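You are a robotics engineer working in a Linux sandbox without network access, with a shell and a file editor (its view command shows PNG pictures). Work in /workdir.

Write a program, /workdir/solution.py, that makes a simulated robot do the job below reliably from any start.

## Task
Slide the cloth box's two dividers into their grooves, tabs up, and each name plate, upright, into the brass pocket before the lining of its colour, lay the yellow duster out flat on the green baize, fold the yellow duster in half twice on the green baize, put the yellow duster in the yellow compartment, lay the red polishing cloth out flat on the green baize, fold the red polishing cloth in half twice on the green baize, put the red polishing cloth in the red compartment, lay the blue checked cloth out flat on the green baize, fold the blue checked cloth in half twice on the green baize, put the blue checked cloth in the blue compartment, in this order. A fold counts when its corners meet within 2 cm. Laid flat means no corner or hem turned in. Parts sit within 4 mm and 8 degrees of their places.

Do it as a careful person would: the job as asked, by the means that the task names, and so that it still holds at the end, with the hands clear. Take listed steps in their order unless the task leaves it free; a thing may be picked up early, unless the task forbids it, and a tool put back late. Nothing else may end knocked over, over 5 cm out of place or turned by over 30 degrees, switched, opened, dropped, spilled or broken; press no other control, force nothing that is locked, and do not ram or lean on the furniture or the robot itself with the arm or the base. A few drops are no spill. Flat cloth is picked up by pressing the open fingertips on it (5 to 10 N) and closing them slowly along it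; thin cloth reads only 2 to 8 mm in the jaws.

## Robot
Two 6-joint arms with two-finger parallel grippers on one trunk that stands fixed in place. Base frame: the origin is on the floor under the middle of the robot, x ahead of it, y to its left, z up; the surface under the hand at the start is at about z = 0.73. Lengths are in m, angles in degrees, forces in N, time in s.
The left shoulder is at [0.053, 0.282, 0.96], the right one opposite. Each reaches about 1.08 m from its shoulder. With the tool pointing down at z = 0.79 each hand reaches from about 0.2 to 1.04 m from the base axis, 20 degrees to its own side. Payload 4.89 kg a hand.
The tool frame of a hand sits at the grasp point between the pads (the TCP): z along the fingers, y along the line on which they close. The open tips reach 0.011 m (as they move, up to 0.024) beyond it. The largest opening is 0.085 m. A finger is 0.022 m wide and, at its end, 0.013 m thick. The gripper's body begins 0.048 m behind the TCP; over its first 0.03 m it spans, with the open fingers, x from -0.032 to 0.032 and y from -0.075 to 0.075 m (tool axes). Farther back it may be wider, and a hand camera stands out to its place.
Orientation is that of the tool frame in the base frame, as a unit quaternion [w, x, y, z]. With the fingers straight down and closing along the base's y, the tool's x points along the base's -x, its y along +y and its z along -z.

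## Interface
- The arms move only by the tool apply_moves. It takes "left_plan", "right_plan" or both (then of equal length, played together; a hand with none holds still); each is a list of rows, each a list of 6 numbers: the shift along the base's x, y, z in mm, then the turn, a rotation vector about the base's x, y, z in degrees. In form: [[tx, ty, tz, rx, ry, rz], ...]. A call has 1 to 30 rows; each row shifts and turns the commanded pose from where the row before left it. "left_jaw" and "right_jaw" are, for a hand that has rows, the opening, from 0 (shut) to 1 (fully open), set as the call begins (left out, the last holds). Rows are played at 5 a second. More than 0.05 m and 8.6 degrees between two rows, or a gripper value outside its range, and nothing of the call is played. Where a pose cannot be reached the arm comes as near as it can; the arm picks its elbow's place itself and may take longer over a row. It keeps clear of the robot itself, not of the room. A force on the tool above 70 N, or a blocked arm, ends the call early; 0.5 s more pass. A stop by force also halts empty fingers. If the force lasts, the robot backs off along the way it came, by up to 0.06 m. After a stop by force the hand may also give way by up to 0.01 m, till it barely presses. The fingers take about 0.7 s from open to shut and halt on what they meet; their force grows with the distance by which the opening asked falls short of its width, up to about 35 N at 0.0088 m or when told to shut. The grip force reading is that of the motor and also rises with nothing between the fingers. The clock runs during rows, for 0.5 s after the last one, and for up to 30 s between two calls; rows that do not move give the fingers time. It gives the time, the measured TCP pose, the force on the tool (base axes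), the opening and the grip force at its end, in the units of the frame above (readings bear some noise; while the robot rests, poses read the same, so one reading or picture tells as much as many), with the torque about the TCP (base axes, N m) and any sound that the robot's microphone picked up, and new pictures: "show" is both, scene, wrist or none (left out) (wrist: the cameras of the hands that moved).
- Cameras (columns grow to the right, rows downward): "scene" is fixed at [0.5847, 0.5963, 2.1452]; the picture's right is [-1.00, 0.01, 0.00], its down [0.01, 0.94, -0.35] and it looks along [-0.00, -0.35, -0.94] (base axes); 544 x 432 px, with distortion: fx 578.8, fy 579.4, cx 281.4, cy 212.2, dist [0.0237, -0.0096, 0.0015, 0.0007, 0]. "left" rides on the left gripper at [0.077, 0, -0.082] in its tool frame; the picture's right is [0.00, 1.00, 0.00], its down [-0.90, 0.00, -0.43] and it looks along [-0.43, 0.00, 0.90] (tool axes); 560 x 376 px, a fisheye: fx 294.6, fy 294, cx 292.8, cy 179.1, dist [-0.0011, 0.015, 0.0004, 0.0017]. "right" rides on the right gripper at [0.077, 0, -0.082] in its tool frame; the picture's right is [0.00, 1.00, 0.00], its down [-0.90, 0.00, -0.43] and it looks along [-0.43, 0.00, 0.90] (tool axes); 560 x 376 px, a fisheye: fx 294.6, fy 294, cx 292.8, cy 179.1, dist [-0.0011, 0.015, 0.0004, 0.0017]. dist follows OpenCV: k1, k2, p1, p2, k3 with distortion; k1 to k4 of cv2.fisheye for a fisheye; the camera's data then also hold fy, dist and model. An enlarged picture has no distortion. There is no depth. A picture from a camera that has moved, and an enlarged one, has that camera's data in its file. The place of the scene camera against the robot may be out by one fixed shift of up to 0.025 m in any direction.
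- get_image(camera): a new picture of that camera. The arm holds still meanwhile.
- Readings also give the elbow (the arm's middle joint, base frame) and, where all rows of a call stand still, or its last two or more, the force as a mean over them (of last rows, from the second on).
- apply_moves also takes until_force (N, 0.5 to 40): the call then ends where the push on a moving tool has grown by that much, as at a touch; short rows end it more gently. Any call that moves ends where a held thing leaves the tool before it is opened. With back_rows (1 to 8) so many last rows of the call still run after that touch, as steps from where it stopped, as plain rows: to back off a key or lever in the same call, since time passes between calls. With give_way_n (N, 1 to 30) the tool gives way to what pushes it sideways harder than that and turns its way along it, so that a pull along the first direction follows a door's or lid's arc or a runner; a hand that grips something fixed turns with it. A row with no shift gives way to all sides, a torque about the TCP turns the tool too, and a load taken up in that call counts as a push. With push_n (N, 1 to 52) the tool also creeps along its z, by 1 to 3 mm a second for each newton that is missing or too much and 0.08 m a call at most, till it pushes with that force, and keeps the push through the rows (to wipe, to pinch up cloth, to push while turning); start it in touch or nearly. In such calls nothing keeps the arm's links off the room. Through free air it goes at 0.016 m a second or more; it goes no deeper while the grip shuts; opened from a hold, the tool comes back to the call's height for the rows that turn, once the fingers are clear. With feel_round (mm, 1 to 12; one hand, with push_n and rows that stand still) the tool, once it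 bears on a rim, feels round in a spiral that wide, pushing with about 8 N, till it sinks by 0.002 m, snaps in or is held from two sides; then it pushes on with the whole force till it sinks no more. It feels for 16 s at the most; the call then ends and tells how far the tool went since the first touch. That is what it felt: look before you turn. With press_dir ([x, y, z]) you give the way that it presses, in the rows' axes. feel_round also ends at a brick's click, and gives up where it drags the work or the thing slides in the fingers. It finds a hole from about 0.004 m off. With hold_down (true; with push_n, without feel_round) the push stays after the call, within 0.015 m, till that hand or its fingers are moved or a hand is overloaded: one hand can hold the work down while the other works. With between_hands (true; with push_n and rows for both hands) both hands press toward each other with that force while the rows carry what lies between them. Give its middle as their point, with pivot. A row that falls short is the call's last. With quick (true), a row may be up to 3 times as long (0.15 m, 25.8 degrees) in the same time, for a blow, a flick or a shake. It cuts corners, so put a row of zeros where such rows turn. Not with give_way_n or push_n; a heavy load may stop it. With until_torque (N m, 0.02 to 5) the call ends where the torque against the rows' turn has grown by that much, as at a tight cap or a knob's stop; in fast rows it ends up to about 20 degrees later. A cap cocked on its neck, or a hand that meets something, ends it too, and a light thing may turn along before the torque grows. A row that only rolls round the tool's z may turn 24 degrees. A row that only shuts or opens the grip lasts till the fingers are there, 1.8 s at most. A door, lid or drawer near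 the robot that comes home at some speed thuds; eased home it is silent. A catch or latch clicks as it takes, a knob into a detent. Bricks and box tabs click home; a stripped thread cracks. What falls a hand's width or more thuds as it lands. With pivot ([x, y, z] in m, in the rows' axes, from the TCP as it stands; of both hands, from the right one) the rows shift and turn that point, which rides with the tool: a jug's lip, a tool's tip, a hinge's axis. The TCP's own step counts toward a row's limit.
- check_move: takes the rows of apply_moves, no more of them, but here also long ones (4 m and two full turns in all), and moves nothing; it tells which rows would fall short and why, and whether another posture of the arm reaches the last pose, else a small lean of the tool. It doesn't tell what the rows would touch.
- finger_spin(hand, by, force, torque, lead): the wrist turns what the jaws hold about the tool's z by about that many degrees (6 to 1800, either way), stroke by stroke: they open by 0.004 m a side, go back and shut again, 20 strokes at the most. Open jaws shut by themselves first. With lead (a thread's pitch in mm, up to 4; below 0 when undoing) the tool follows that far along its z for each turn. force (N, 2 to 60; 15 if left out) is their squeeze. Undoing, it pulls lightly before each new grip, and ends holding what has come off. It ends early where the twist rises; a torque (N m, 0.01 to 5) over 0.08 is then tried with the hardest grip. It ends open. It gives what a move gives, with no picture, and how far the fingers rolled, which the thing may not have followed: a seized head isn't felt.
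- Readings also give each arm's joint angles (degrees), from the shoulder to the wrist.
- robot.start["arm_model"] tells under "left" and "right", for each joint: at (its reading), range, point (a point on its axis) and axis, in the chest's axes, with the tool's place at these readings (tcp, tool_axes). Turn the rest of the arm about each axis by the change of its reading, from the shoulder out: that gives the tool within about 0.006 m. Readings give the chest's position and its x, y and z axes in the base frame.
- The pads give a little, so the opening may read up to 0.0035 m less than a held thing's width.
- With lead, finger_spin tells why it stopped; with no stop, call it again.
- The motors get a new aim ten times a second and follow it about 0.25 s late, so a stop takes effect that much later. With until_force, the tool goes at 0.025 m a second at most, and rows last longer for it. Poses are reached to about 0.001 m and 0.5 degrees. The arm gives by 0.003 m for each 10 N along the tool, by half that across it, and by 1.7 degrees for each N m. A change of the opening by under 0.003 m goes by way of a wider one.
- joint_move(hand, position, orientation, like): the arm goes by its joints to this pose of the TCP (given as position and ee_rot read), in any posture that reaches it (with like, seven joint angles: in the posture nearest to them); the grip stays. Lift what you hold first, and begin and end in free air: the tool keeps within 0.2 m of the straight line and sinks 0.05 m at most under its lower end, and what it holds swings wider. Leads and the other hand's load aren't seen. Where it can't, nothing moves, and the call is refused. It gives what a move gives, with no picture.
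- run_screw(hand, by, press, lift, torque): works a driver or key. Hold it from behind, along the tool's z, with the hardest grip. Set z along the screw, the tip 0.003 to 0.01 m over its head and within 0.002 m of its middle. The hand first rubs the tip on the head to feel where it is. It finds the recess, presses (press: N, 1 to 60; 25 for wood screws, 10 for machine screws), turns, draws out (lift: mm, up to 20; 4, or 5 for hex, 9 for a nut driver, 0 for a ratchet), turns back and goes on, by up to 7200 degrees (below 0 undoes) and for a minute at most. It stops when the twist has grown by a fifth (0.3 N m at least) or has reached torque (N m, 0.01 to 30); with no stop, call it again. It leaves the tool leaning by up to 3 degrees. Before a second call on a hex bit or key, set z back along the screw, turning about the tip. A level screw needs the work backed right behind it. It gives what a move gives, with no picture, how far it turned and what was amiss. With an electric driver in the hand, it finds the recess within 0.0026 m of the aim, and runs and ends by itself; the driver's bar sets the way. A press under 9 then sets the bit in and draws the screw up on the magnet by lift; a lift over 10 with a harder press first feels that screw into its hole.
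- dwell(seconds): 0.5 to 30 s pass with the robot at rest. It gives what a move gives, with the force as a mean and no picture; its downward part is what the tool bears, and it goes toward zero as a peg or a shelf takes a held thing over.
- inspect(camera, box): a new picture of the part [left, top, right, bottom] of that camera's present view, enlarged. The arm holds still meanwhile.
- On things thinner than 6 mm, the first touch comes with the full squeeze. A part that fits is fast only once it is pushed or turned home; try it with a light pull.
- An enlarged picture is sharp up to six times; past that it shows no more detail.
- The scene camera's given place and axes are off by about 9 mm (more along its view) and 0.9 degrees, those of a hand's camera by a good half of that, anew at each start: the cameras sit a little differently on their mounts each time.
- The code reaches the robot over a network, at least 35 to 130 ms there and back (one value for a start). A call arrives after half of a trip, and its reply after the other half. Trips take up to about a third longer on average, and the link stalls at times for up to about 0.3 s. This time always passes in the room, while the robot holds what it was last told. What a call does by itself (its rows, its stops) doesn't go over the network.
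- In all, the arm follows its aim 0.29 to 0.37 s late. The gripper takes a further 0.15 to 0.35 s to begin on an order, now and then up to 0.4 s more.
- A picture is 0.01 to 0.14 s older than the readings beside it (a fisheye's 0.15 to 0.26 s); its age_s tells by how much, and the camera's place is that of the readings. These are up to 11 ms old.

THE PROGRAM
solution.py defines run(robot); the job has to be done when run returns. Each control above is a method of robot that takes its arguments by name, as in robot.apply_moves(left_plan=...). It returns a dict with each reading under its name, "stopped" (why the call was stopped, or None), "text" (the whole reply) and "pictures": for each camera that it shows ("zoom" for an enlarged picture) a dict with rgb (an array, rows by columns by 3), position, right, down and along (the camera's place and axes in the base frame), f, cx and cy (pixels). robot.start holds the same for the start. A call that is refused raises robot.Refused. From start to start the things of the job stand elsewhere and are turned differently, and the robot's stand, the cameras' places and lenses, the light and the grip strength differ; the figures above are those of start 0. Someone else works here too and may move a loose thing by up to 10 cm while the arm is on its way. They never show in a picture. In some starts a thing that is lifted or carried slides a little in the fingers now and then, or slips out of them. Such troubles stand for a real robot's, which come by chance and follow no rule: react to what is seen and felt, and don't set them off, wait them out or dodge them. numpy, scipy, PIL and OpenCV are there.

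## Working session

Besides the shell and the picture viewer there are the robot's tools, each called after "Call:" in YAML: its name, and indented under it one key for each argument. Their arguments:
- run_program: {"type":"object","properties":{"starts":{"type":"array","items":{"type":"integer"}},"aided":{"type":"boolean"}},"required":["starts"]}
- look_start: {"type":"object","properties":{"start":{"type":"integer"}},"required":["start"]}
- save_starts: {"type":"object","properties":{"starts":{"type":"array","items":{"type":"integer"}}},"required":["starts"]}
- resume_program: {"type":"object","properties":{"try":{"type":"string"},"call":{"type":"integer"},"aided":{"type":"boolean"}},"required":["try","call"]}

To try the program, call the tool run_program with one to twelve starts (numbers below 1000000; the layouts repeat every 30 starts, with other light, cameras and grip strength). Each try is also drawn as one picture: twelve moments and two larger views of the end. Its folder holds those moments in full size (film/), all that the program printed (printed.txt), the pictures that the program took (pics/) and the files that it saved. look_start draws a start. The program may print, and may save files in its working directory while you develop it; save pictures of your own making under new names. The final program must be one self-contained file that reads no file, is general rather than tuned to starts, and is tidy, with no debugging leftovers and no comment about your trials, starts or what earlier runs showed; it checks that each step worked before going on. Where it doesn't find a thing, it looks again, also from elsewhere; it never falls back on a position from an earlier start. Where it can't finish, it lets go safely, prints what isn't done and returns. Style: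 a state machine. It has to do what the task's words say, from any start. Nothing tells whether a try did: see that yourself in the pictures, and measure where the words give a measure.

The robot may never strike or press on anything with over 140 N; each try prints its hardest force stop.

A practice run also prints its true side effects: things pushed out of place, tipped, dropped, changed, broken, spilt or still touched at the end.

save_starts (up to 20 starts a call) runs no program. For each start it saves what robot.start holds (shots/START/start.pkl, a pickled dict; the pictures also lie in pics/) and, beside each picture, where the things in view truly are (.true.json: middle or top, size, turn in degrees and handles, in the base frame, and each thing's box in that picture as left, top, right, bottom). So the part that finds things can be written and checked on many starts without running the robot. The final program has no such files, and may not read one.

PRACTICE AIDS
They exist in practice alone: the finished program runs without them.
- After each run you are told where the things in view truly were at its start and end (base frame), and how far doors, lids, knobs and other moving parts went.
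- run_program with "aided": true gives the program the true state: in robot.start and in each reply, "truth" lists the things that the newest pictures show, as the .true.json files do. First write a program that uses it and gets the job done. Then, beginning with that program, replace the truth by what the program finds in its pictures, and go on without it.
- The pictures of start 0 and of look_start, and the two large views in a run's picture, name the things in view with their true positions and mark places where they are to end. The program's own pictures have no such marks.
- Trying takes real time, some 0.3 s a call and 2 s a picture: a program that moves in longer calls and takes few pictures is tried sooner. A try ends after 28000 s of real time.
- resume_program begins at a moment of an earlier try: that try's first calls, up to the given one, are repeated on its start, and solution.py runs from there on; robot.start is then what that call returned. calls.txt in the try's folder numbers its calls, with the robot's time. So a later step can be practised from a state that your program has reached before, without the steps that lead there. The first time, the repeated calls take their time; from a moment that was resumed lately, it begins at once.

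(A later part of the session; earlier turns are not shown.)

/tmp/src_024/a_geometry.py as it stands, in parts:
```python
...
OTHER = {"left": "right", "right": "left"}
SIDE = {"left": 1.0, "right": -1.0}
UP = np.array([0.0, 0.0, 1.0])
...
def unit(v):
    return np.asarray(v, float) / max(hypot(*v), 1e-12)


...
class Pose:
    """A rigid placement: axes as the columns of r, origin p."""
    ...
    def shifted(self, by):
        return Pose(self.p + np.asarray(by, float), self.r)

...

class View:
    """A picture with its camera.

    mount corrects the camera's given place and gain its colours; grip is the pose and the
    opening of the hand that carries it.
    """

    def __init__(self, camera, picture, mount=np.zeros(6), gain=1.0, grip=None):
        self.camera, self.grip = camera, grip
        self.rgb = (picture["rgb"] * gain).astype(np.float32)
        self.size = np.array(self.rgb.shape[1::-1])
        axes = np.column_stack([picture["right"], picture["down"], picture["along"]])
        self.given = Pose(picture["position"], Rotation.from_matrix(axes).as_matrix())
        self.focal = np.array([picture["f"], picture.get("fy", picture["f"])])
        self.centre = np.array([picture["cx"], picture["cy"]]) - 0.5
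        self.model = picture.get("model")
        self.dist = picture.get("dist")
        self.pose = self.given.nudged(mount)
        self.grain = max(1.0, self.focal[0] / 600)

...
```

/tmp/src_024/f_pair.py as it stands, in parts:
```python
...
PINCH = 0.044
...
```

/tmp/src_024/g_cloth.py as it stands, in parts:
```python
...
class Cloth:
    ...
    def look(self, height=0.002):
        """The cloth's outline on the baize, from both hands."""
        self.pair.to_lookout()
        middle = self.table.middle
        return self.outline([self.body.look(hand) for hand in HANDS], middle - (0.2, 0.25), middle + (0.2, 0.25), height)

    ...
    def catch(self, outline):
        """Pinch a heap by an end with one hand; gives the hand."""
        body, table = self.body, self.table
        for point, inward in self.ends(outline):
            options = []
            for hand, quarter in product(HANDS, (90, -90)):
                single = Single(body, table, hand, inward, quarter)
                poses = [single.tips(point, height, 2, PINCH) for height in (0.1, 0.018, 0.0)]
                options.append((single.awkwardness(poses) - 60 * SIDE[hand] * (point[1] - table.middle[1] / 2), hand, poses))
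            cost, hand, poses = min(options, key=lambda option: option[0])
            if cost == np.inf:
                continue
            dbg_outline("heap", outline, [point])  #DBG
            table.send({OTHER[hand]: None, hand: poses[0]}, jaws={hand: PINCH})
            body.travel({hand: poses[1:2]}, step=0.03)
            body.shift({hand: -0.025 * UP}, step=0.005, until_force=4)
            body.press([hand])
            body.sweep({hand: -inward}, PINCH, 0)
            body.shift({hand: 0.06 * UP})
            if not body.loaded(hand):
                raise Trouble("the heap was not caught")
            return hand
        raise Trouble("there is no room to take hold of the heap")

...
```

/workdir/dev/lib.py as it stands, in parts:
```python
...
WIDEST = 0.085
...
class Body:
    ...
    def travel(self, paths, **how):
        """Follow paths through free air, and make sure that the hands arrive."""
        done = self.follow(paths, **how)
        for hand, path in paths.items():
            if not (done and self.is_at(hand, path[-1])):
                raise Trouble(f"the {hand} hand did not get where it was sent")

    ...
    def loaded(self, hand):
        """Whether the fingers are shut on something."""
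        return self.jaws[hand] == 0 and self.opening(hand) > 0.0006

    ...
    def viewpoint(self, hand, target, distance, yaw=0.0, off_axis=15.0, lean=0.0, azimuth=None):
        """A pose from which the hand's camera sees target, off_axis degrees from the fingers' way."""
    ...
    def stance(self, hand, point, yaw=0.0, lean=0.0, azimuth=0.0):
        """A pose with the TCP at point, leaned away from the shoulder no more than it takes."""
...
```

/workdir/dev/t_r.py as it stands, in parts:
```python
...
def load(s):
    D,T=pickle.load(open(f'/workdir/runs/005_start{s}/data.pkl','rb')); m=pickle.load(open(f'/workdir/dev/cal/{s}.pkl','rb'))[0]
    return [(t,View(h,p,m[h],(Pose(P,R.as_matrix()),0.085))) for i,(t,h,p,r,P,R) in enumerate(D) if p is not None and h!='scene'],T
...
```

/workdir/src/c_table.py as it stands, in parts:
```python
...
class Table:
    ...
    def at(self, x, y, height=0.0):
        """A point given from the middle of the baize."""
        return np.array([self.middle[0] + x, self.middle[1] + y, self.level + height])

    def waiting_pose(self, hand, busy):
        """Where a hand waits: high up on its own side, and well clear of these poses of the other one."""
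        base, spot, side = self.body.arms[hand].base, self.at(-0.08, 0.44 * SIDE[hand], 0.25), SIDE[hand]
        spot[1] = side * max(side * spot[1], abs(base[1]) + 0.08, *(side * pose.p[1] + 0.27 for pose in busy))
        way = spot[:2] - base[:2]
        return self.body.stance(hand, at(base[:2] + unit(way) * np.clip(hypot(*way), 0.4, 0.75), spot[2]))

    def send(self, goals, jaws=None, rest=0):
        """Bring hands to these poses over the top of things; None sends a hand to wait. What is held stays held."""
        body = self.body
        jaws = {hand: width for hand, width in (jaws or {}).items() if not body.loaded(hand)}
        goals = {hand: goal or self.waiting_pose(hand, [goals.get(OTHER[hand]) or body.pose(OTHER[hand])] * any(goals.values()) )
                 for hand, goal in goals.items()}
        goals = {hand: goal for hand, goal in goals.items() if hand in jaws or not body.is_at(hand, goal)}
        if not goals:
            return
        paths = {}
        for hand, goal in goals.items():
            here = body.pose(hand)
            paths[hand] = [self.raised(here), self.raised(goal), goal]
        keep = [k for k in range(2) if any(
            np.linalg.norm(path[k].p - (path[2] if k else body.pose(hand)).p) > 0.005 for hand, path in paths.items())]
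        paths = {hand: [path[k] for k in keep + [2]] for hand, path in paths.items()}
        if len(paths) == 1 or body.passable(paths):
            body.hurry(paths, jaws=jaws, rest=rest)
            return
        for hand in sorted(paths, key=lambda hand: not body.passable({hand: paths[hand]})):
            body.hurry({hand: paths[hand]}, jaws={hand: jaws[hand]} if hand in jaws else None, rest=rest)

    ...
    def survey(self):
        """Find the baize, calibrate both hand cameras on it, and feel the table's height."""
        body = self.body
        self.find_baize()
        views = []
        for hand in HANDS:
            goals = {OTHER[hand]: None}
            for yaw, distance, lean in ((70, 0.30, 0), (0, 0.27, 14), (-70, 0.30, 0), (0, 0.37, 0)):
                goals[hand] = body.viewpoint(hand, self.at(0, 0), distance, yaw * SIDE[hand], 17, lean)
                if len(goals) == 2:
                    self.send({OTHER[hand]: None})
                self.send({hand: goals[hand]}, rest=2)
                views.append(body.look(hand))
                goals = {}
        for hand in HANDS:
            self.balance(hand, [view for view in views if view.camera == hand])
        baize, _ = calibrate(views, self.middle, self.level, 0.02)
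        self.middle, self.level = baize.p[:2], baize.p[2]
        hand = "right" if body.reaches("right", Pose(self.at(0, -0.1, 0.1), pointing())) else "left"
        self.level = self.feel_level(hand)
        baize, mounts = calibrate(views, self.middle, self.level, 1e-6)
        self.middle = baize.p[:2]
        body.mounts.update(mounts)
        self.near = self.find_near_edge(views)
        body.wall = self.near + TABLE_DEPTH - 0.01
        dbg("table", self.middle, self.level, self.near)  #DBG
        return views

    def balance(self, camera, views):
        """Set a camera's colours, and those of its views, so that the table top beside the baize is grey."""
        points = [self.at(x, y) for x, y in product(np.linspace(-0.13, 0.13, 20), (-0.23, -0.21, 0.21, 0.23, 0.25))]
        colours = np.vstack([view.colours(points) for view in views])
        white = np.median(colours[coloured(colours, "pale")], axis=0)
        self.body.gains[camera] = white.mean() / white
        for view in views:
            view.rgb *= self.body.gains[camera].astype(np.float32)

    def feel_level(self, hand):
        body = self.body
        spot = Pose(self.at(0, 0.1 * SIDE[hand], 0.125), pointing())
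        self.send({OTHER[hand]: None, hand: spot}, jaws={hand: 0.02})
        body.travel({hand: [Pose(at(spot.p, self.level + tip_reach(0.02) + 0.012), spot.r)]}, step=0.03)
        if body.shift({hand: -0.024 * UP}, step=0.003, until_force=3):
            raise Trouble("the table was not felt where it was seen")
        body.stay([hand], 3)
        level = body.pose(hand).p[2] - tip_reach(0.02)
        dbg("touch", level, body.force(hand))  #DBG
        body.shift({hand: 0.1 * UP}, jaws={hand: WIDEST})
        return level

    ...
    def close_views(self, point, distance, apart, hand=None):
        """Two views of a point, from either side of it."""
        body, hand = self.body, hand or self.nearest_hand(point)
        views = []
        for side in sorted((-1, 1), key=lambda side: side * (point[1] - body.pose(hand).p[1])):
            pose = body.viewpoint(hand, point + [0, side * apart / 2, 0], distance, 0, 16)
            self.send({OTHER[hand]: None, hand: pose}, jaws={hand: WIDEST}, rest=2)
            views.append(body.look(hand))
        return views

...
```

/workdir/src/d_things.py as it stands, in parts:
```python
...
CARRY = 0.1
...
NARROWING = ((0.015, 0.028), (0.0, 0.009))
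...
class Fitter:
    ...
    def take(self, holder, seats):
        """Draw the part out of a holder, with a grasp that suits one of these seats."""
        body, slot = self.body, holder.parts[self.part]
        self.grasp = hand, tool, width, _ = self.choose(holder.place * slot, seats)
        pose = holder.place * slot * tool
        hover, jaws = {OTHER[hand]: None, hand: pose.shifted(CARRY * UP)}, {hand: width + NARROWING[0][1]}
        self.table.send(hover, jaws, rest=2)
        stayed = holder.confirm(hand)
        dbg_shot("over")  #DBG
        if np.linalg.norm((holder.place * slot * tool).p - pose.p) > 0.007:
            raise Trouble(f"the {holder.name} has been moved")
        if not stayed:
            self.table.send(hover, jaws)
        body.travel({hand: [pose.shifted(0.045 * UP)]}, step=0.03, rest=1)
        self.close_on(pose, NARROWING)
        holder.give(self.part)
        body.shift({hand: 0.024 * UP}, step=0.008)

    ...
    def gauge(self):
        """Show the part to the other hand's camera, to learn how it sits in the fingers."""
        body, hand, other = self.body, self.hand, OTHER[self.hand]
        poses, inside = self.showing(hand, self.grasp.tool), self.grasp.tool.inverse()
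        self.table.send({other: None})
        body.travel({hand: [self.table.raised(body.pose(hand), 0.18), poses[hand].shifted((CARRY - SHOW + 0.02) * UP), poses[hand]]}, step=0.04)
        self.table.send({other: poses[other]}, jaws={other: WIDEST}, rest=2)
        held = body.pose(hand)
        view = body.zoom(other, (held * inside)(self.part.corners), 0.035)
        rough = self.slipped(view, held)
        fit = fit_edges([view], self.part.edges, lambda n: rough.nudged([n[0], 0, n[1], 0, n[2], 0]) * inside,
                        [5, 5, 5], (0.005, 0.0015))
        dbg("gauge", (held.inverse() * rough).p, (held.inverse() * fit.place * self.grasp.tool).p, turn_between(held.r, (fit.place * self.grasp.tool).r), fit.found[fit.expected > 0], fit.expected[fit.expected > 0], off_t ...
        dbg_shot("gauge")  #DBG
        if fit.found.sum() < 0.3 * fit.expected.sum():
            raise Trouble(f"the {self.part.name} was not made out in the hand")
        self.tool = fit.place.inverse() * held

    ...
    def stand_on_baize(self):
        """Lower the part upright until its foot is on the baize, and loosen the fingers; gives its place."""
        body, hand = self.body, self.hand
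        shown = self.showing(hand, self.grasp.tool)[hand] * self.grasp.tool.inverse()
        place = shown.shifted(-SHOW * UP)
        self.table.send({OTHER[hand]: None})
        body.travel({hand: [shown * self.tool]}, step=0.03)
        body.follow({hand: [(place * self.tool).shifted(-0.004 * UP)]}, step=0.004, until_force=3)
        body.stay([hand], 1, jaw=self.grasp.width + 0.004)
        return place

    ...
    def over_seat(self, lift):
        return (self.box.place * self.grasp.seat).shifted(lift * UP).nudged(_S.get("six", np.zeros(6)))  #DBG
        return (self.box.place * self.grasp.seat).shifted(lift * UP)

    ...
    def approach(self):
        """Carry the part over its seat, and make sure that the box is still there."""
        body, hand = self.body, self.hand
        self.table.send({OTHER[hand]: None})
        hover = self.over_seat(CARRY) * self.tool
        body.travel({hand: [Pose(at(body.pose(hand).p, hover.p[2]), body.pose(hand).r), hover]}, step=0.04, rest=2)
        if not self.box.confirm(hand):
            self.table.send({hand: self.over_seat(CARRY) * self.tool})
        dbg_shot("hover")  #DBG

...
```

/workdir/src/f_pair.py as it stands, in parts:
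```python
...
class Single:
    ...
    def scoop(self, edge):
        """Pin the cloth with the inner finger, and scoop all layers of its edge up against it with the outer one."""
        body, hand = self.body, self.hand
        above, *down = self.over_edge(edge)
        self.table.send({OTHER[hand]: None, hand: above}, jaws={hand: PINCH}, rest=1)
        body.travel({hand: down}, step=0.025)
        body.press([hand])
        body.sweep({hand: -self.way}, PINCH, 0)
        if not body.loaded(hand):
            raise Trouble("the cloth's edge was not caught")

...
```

```bash
cd /workdir && cp -r src /tmp/src_025 && python3 - <<'E'
import re
def sub(f,a,b,n=1):
    s=open(f).read(); assert s.count(a)>=1,(f,a); 
    if n==1: assert s.count(a)==1,(f,a,s.count(a))
    open(f,'w').write(s.replace(a,b))
A='src/a_geometry.py';C='src/c_table.py';D='src/d_things.py';F='src/f_pair.py';G='src/g_cloth.py'
sub(A,'''class View:
''','''def balanced(rgb, gain):
    """A picture with its colours scaled by gain; what is burnt out stays white."""
    glare = np.clip((rgb.min(axis=-1, keepdims=True) - 215.0) / 35, 0, 1)
    return (rgb * (gain + glare * (1 - gain))).astype(np.float32)


class View:
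''')
sub(A,'self.rgb = (picture["rgb"] * gain).astype(np.float32)','self.rgb = balanced(picture["rgb"], gain)')
sub(C,'view.rgb *= self.body.gains[camera].astype(np.float32)','view.rgb = balanced(view.rgb, self.body.gains[camera])')
s=open(C).read()
a=s.index('    def waiting_pose'); b=s.index('        goals = {hand: goal for hand, goal in goals.items() if hand in jaws')
s=s[:a]+'''    def waiting_pose(self, hand, busy=()):
        """Where a hand waits: high up on its own side, and well clear of these poses of the other one."""
        base, here, side = self.body.arms[hand].base, self.body.pose(hand), SIDE[hand]
        spot = self.at(-0.08, 0.44 * side, 0.25)
        spot[1] = side * max(side * spot[1], abs(base[1]) + 0.08, *(side * pose.p[1] + 0.27 for pose in busy))
        way = spot[:2] - base[:2]
        pose = self.body.stance(hand, at(base[:2] + unit(way) * np.clip(hypot(*way), 0.4, 0.75), spot[2]))
        return here if here.p[2] > spot[2] - 0.03 and side * (here.p[1] - pose.p[1]) > -0.02 else pose

    def make_way(self, hand, *poses):
        """Send the other hand out of the way of one that is to take these poses."""
        self.send({OTHER[hand]: self.waiting_pose(OTHER[hand], [self.body.pose(hand), *poses])})

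    def bring(self, hand, pose, jaw=None, rest=0, onward=()):
        """Send one hand to a pose, and the other out of its way there and on through more poses."""
        aside = self.waiting_pose(OTHER[hand], [self.body.pose(hand), pose, *onward])
        self.send({OTHER[hand]: aside, hand: pose}, None if jaw is None else {hand: jaw}, rest)

    def send(self, goals, jaws=None, rest=0):
        """Bring hands to these poses over the top of things. What is held stays held."""
        body = self.body
        jaws = {hand: width for hand, width in (jaws or {}).items() if not body.loaded(hand)}
'''+s[b:]
open(C,'w').write(s)
sub(C,'''            goals = {OTHER[hand]: None}
            for yaw, distance, lean in ((70, 0.30, 0), (0, 0.27, 14), (-70, 0.30, 0), (0, 0.37, 0)):
                goals[hand] = body.viewpoint(hand, self.at(0, 0), distance, yaw * SIDE[hand], 17, lean)
                if len(goals) == 2:
                    self.send({OTHER[hand]: None})
                self.send({hand: goals[hand]}, rest=2)
                views.append(body.look(hand))
                goals = {}
''','''            poses = [body.viewpoint(hand, self.at(0, 0), distance, yaw * SIDE[hand], 17, lean)
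                     for yaw, distance, lean in ((70, 0.30, 0), (0, 0.27, 14), (-70, 0.30, 0), (0, 0.37, 0))]
            self.make_way(hand, *poses)
            for pose in poses:
                self.send({hand: pose}, rest=2)
                views.append(body.look(hand))
''')
sub(C,'self.send({OTHER[hand]: None, hand: spot}, jaws={hand: 0.02})','self.bring(hand, spot, 0.02)')
sub(C,'self.send({OTHER[hand]: None, hand: pose}, jaws={hand: WIDEST}, rest=2)','self.bring(hand, pose, WIDEST, rest=2)')
sub(D,'''        hover, jaws = {OTHER[hand]: None, hand: pose.shifted(CARRY * UP)}, {hand: width + NARROWING[0][1]}
        self.table.send(hover, jaws, rest=2)
''','''        self.table.bring(hand, pose.shifted(CARRY * UP), width + NARROWING[0][1], rest=2)
''')
sub(D,'            self.table.send(hover, jaws)\n','            self.table.bring(hand, pose.shifted(CARRY * UP), width + NARROWING[0][1])\n')
sub(D,'        self.table.send({other: None})\n','        self.table.make_way(hand, poses[hand])\n')
sub(D,'''        self.table.send({OTHER[hand]: None})
        body.travel({hand: [shown''','''        self.table.make_way(hand)
        body.travel({hand: [shown''')
sub(D,'''        self.table.send({OTHER[hand]: None})
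        hover = self.over_seat(CARRY) * self.tool
''','''        hover = self.over_seat(CARRY) * self.tool
        self.table.make_way(hand, hover)
''')
sub(F,'self.table.send({OTHER[hand]: None, hand: above}, jaws={hand: PINCH}, rest=1)','self.table.bring(hand, above, PINCH, rest=1)')
sub(G,'table.send({OTHER[hand]: None, hand: poses[0]}, jaws={hand: PINCH})','table.bring(hand, poses[0], PINCH, onward=[Pose(table.at(0, -0.18 * SIDE[hand]))])')
E
grep -n "None" src/*.py exp/cm.py | grep -i "send" ; python3 - <<'E'
import pickle,glob,numpy as np
for f in sorted(glob.glob('/workdir/dev/cal/s*.pkl')):
    c=pickle.load(open(f,'rb'))
    print(f,len(c),{k:np.round(v,2).tolist() for k,v in c[1].items() if k!='scene'} if len(c)==5 else None)
E
python3 build.py exp/e19.py && time python3 dev/t_g.py | tail -35; cat dev/dbg.py
```

```text
src/c_table.py:67:        self.send({OTHER[hand]: aside, hand: pose}, None if jaw is None else {hand: jaw}, rest)
src/c_table.py:69:    def send(self, goals, jaws=None, rest=0):
exp/cm.py:21:        table.send({OTHER[h]:None,h:body.viewpoint(h,c,0.36,0,14).shifted([0,d,0])},rest=2,jaws={h:WIDEST}); views.append(body.look(h))
exp/cm.py:39:        table.send({free[0]:None}); cloth.trail(held[0])
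/workdir/dev/cal/s0.pkl 5 {'left': [0.9399999976158142, 0.9700000286102295, 1.100000023841858], 'right': [0.9399999976158142, 0.9700000286102295, 1.100000023841858]}
/workdir/dev/cal/s16.pkl 5 {'left': [0.8799999952316284, 0.9900000095367432, 1.1799999475479126], 'right': [0.9300000071525574, 0.9599999785423279, 1.1299999952316284]}
/workdir/dev/cal/s19.pkl 5 {'left': [0.8899999856948853, 0.9700000286102295, 1.190000057220459], 'right': [0.9300000071525574, 0.9700000286102295, 1.1299999952316284]}
/workdir/dev/cal/s2.pkl 5 {'left': [0.9300000071525574, 0.9800000190734863, 1.100000023841858], 'right': [0.8999999761581421, 0.9800000190734863, 1.149999976158142]}
/workdir/dev/cal/s26.pkl 5 {'left': [0.9200000166893005, 0.9700000286102295, 1.1299999952316284], 'right': [0.9300000071525574, 0.9700000286102295, 1.1299999952316284]}
/workdir/dev/cal/s28.pkl 5 {'left': [0.9399999976158142, 0.9800000190734863, 1.090000033378601], 'right': [0.9399999976158142, 0.9800000190734863, 1.090000033378601]}
/workdir/dev/cal/s3.pkl 5 {'left': [0.9399999976158142, 0.9700000286102295, 1.1100000143051147], 'right': [0.9599999785423279, 0.9599999785423279, 1.090000033378601]}
/workdir/dev/cal/s4.pkl 5 {'left': [0.9900000095367432, 0.9599999785423279, 1.0499999523162842], 'right': [0.9800000190734863, 0.9599999785423279, 1.0700000524520874]}
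/workdir/dev/cal/s7.pkl 5 {'left': [0.9800000190734863, 0.9800000190734863, 1.0499999523162842], 'right': [0.9599999785423279, 0.9800000190734863, 1.0700000524520874]}
/workdir/dev/cal/s9.pkl 5 {'left': [0.9800000190734863, 0.9700000286102295, 1.0499999523162842], 'right': [0.9599999785423279, 0.9599999785423279, 1.090000033378601]}
0 ['rF 18 d29', 'rF  0 d32', 'rF  0 d28', 'rF  6 d27', 'rF  0 d28'] 2.7
1 ['rF  0 d32', 'rF  0 d32', 'rF  0 d28', 'rF  0 d28', 'rF  0 d28'] 2.0
2 ['rF  0 d32', 'rF  0 d32', 'rF  0 d28', 'rF  0 d28', 'rF  0 d28'] 1.9
3 ['lF  0 d32', 'lF  0 d32', 'rF  0 d28', 'lF  0 d28', 'lF  0 d28'] 0.9
4 ['rF  6 d31', 'rF  0 d32', 'lF  0 d28', 'lF  0 d28', 'lF  0 d28'] 1.9
5 ['rF  0 d32', 'rF  0 d32', 'lF  0 d28', 'lF  0 d28', 'lF  0 d28'] 1.5
6 ['rF  0 d32', 'rF  0 d32', 'rF  0 d28', 'rF  0 d28', 'rF  0 d28'] 2.2
7 ['rF  0 d32', 'rF 18 d29', 'lE 24 d24', 'rE 24 d24', 'rE 30 d27'] 0.9
8 ['rF  0 d32', 'rF  0 d32', 'lF  0 d28', 'lF  0 d28', 'lF  0 d28'] 1.6
9 ['rF  6 d31', 'rF  0 d32', 'rF  0 d28', 'rF  0 d28', 'rF  0 d28'] 1.6
10 ['rF  6 d31', 'rF  0 d32', 'lF  0 d28', 'lF  0 d28', 'lF  0 d28'] 1.5
11 ['rF  0 d32', 'rF  0 d32', 'rF  0 d28', 'rF  0 d28', 'rF  0 d28'] 1.6
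12 ['rF  0 d32', 'rF  0 d32', 'rF  0 d28', 'rF  0 d28', 'rF  0 d28'] 3.7
13 ['rF 12 d30', 'rF  0 d32', 'rF  0 d28', 'rF  0 d28', 'rF  0 d28'] 2.4
14 ['rF  0 d32', 'rF  0 d32', 'rF  0 d28', 'rF  0 d28', 'rF  0 d28'] 1.8
15 ['rF  0 d32', 'rF  0 d32', 'rF  0 d28', 'rF  0 d28', 'rF  0 d28'] 1.8
16 ['rF  0 d32', 'rF  6 d31', 'lE 18 d25', 'rE 18 d25', 'rE 18 d25'] 1.3
17 ['rF  6 d31', 'rF  0 d32', 'rF  0 d28', 'rF  0 d28', 'rF  0 d28'] 2.4
18 ['rF 12 d30', 'rF  0 d32', 'rF  0 d28', 'rF  0 d28', 'rF  0 d28'] 2.3
19 ['rF 18 d29', 'rF  6 d31', 'rF  0 d28', 'rF  6 d27', 'rF  0 d28'] 2.2
20 ['rF 12 d30', 'rF  0 d32', 'rF  0 d28', 'rF  0 d28', 'rF  0 d28'] 2.4
21 ['rF 18 d29', 'rF  0 d32', 'rF  0 d28', 'lF 12 d26', 'rF  0 d28'] 1.9
22 ['rF  0 d32', 'rF  0 d32', 'rF  0 d28', 'rF  0 d28', 'rF  0 d28'] 1.8
23 ['rF  0 d32', 'rF  0 d32', 'rF  0 d28', 'rF  0 d28', 'rF  0 d28'] 2.3
24 ['rF  0 d32', 'rF  0 d32', 'rF  0 d28', 'rF  0 d28', 'rF  0 d28'] 2.5
25 ['rF  0 d32', 'rF  0 d32', 'lF  0 d28', 'rF  0 d28', 'rF  0 d28'] 2.4
26 ['rF  0 d32', 'rF  0 d32', 'rF  0 d28', 'rF  0 d28', 'rF  0 d28'] 1.2
27 ['rF 12 d30', 'rF  0 d32', 'rF  0 d28', 'rF  0 d28', 'rF  0 d28'] 1.8
28 ['rF  0 d32', 'rF  0 d32', 'rF  0 d28', 'rF  0 d28', 'rF  0 d28'] 2.0
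29 ['rF  0 d32', 'rF  0 d32', 'rF  0 d28', 'rF  0 d28', 'rF  0 d28'] 1.6
import os, pickle, sys, time, re
import numpy as np, cv2
np.set_printoptions(precision=4, suppress=True, linewidth=220)
_S = {"log": None, "n": 0, "t0": time.time(), "t": 0, "v": 0, "im": 0, "off": False}
def dbg(*a):
    if _S["off"]:
        if _S["off"] == "print": print(*a)
        return
    if _S["log"] is None: _S["log"] = open("log.txt", "a")
    print(f"[c{_S['n']} t{_S['t']:.0f} r{time.time()-_S['t0']:.0f}]", *a, file=_S["log"], flush=True)
def dbg_call(body, plans, jaws, options):
    r = body.readings; _S["n"] += 1; _S["t"] = r["t"]
    extra = [l[:170] for l in r["text"].split("\n") if not l.startswith(("left_", "right_", "t:", "chest", "left joints", "right joints", "stops so far"))]
    o = ""
    for k, p in plans.items():
        h = k[:-5]
        o += f" {h[0].upper()}{len(p)} {np.array(r[h+'_position'])} F{r.get(h+'_mean force', r[h+'_contact_force'])} T{r[h+'_wrist_torque']} w{r[h+'_opening']*1000:.1f}"
    for h, g in (_S.pop("goal", None) or {}).items():
        o += f" err{h[0]}{np.round((np.array(r[h+'_position']) - g) * 1000, 1)}"
    dbg("  mv", o, options or "", extra or "")
def dbg_view(camera, picture, mount, grip=None):
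    _S["n"] += 1; _S["v"] += 1
    os.makedirs("views", exist_ok=True)
    p = dict(picture); p["rgb"] = cv2.imencode(".png", p["rgb"])[1]
    pickle.dump((camera, p, mount, grip and (grip[0].p, grip[0].r, grip[1])), open(f"views/{_S['n']:04d}.pkl", "wb"))
    dbg("  look", camera)
def load_view(f):
    camera, p, mount, *g = pickle.load(open(f, "rb")); p["rgb"] = cv2.imdecode(p["rgb"], 1)
    load_view.grip = g[0] if g else None
    return camera, p, mount
def dbg_image(name, rgb):
    if _S["off"]:
        _S["last"] = rgb; return
    os.makedirs("dbg", exist_ok=True); _S["im"] += 1
    cv2.imwrite(f"dbg/{_S['n']:04d}_{_S['im']:03d}_{name}.jpg", np.ascontiguousarray(np.clip(rgb, 0, 255).astype(np.uint8)[..., ::-1]), [cv2.IMWRITE_JPEG_QUALITY, 92])
def start_number():
    m = re.search(r"start(\d+)", os.getcwd()); return int(m.group(1)) if m else -1
def dbg_save(name, obj):
    pickle.dump(obj, open(name, "wb"))

def get_view(L, f):
    c, p, m = load_view(f); g = load_view.grip
    if len(m) == 6:
        m = np.r_[m, pickle.load(open("/workdir/dev/cal/gains.pkl", "rb"))[int(re.search(r"start(\d+)", f).group(1)), c]]
    return L.View(c, p, m[:6], m[6:], g and (L.Pose(g[0], g[1]), g[2]))
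def dbg_outline(name, outline, marks=(), text=""):
    im = np.ascontiguousarray(outline.picture).astype(np.uint8); P = outline.plan
    px = lambda p: tuple(int(round(v)) for v in P.pixel(p))
    for c in getattr(outline, "corners", []):
        for u, L in c.legs: cv2.line(im, px(c.tip), px(c.tip + u * L), (255, 255, 255), 1)
    for m in marks: cv2.circle(im, px(m), 7, (255, 0, 255), 2)
    im = np.ascontiguousarray(im[::-1, ::-1])
    cv2.putText(im, f"{text} {outline.area:.4f}", (4, im.shape[0] - 6), 0, 0.6, (0, 0, 0), 3)
    cv2.putText(im, f"{text} {outline.area:.4f}", (4, im.shape[0] - 6), 0, 0.6, (255, 255, 255), 1)
    dbg_image(name, im)
def dbg_goal(body, paths):
    _S["goal"] = {h: p[-1].p for h, p in paths.items()}
def spy(name, hand="left"):
    if _S.get("spy"): _S["spy"](name, hand)
def dbg_fit(views, edges, place, finds):
    _S["fit"] = (views, edges, place, finds)
def fit_picture(k=0, scale=1):
    views, edges, place, finds = _S["fit"]; v = views[k]
    im = cv2.resize(v.rgb.astype(np.uint8), None, fx=scale, fy=scale, interpolation=cv2.INTER_CUBIC); P = lambda p: np.round(((p + 0.5) * scale - 0.5) * 16).astype(np.int32)
    for i in set(finds[k][:, 0].astype(int)) | {i for i, e in enumerate(edges) if e.hull is None}:
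        cv2.polylines(im, [P(v.project(place(np.linspace(edges[i].a, edges[i].b, 10))))], False, (0, 255, 255), 1, cv2.LINE_AA, 4)
    for r in finds[k]: cv2.circle(im, tuple(int(x) for x in P(r[2:4])), 16, (255, 0, 255), -1, cv2.LINE_AA, 4)
    return im
def dbg_shot(name, k=0):
    im = fit_picture(k); s = 560 / im.shape[1]
    dbg_image(name, cv2.resize(im, None, fx=s, fy=s, interpolation=cv2.INTER_AREA))
def note_truth(reply):
    for t in reply.get("truth") or []:
        _S.setdefault("T", {}).setdefault(t["name"], [])
    for name in {t["name"] for t in reply.get("truth") or []}:
        _S["T"][name] = [t for t in reply["truth"] if t["name"] == name]
def off_truth(name, place):
    T = _S.get("T", {}); p = place.p
    if "divider" in name: name = "divider"
    if name == "cloth box":
        if name not in T: return None
        t = T[name][0]; p = place([0, -0.007, 0.025])
    else:
        if not T.get(name): return None
        t = min(T[name], key=lambda t: np.linalg.norm(np.array(t["centre"]) - p)); p = place([0, 0, t["size"][2] / 2])
    per = 360 if name == "cloth box" else 180
    return "off", np.round((p - t["centre"]) * 1000, 1).tolist(), round((place.yaw - t["yaw"] + (90 if name in ("divider", "slotted block") else 0) + per / 2) % per - per / 2, 1), t.get("tilt")
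real	1m0.625s
user	1m0.144s
sys	0m0.455s
```

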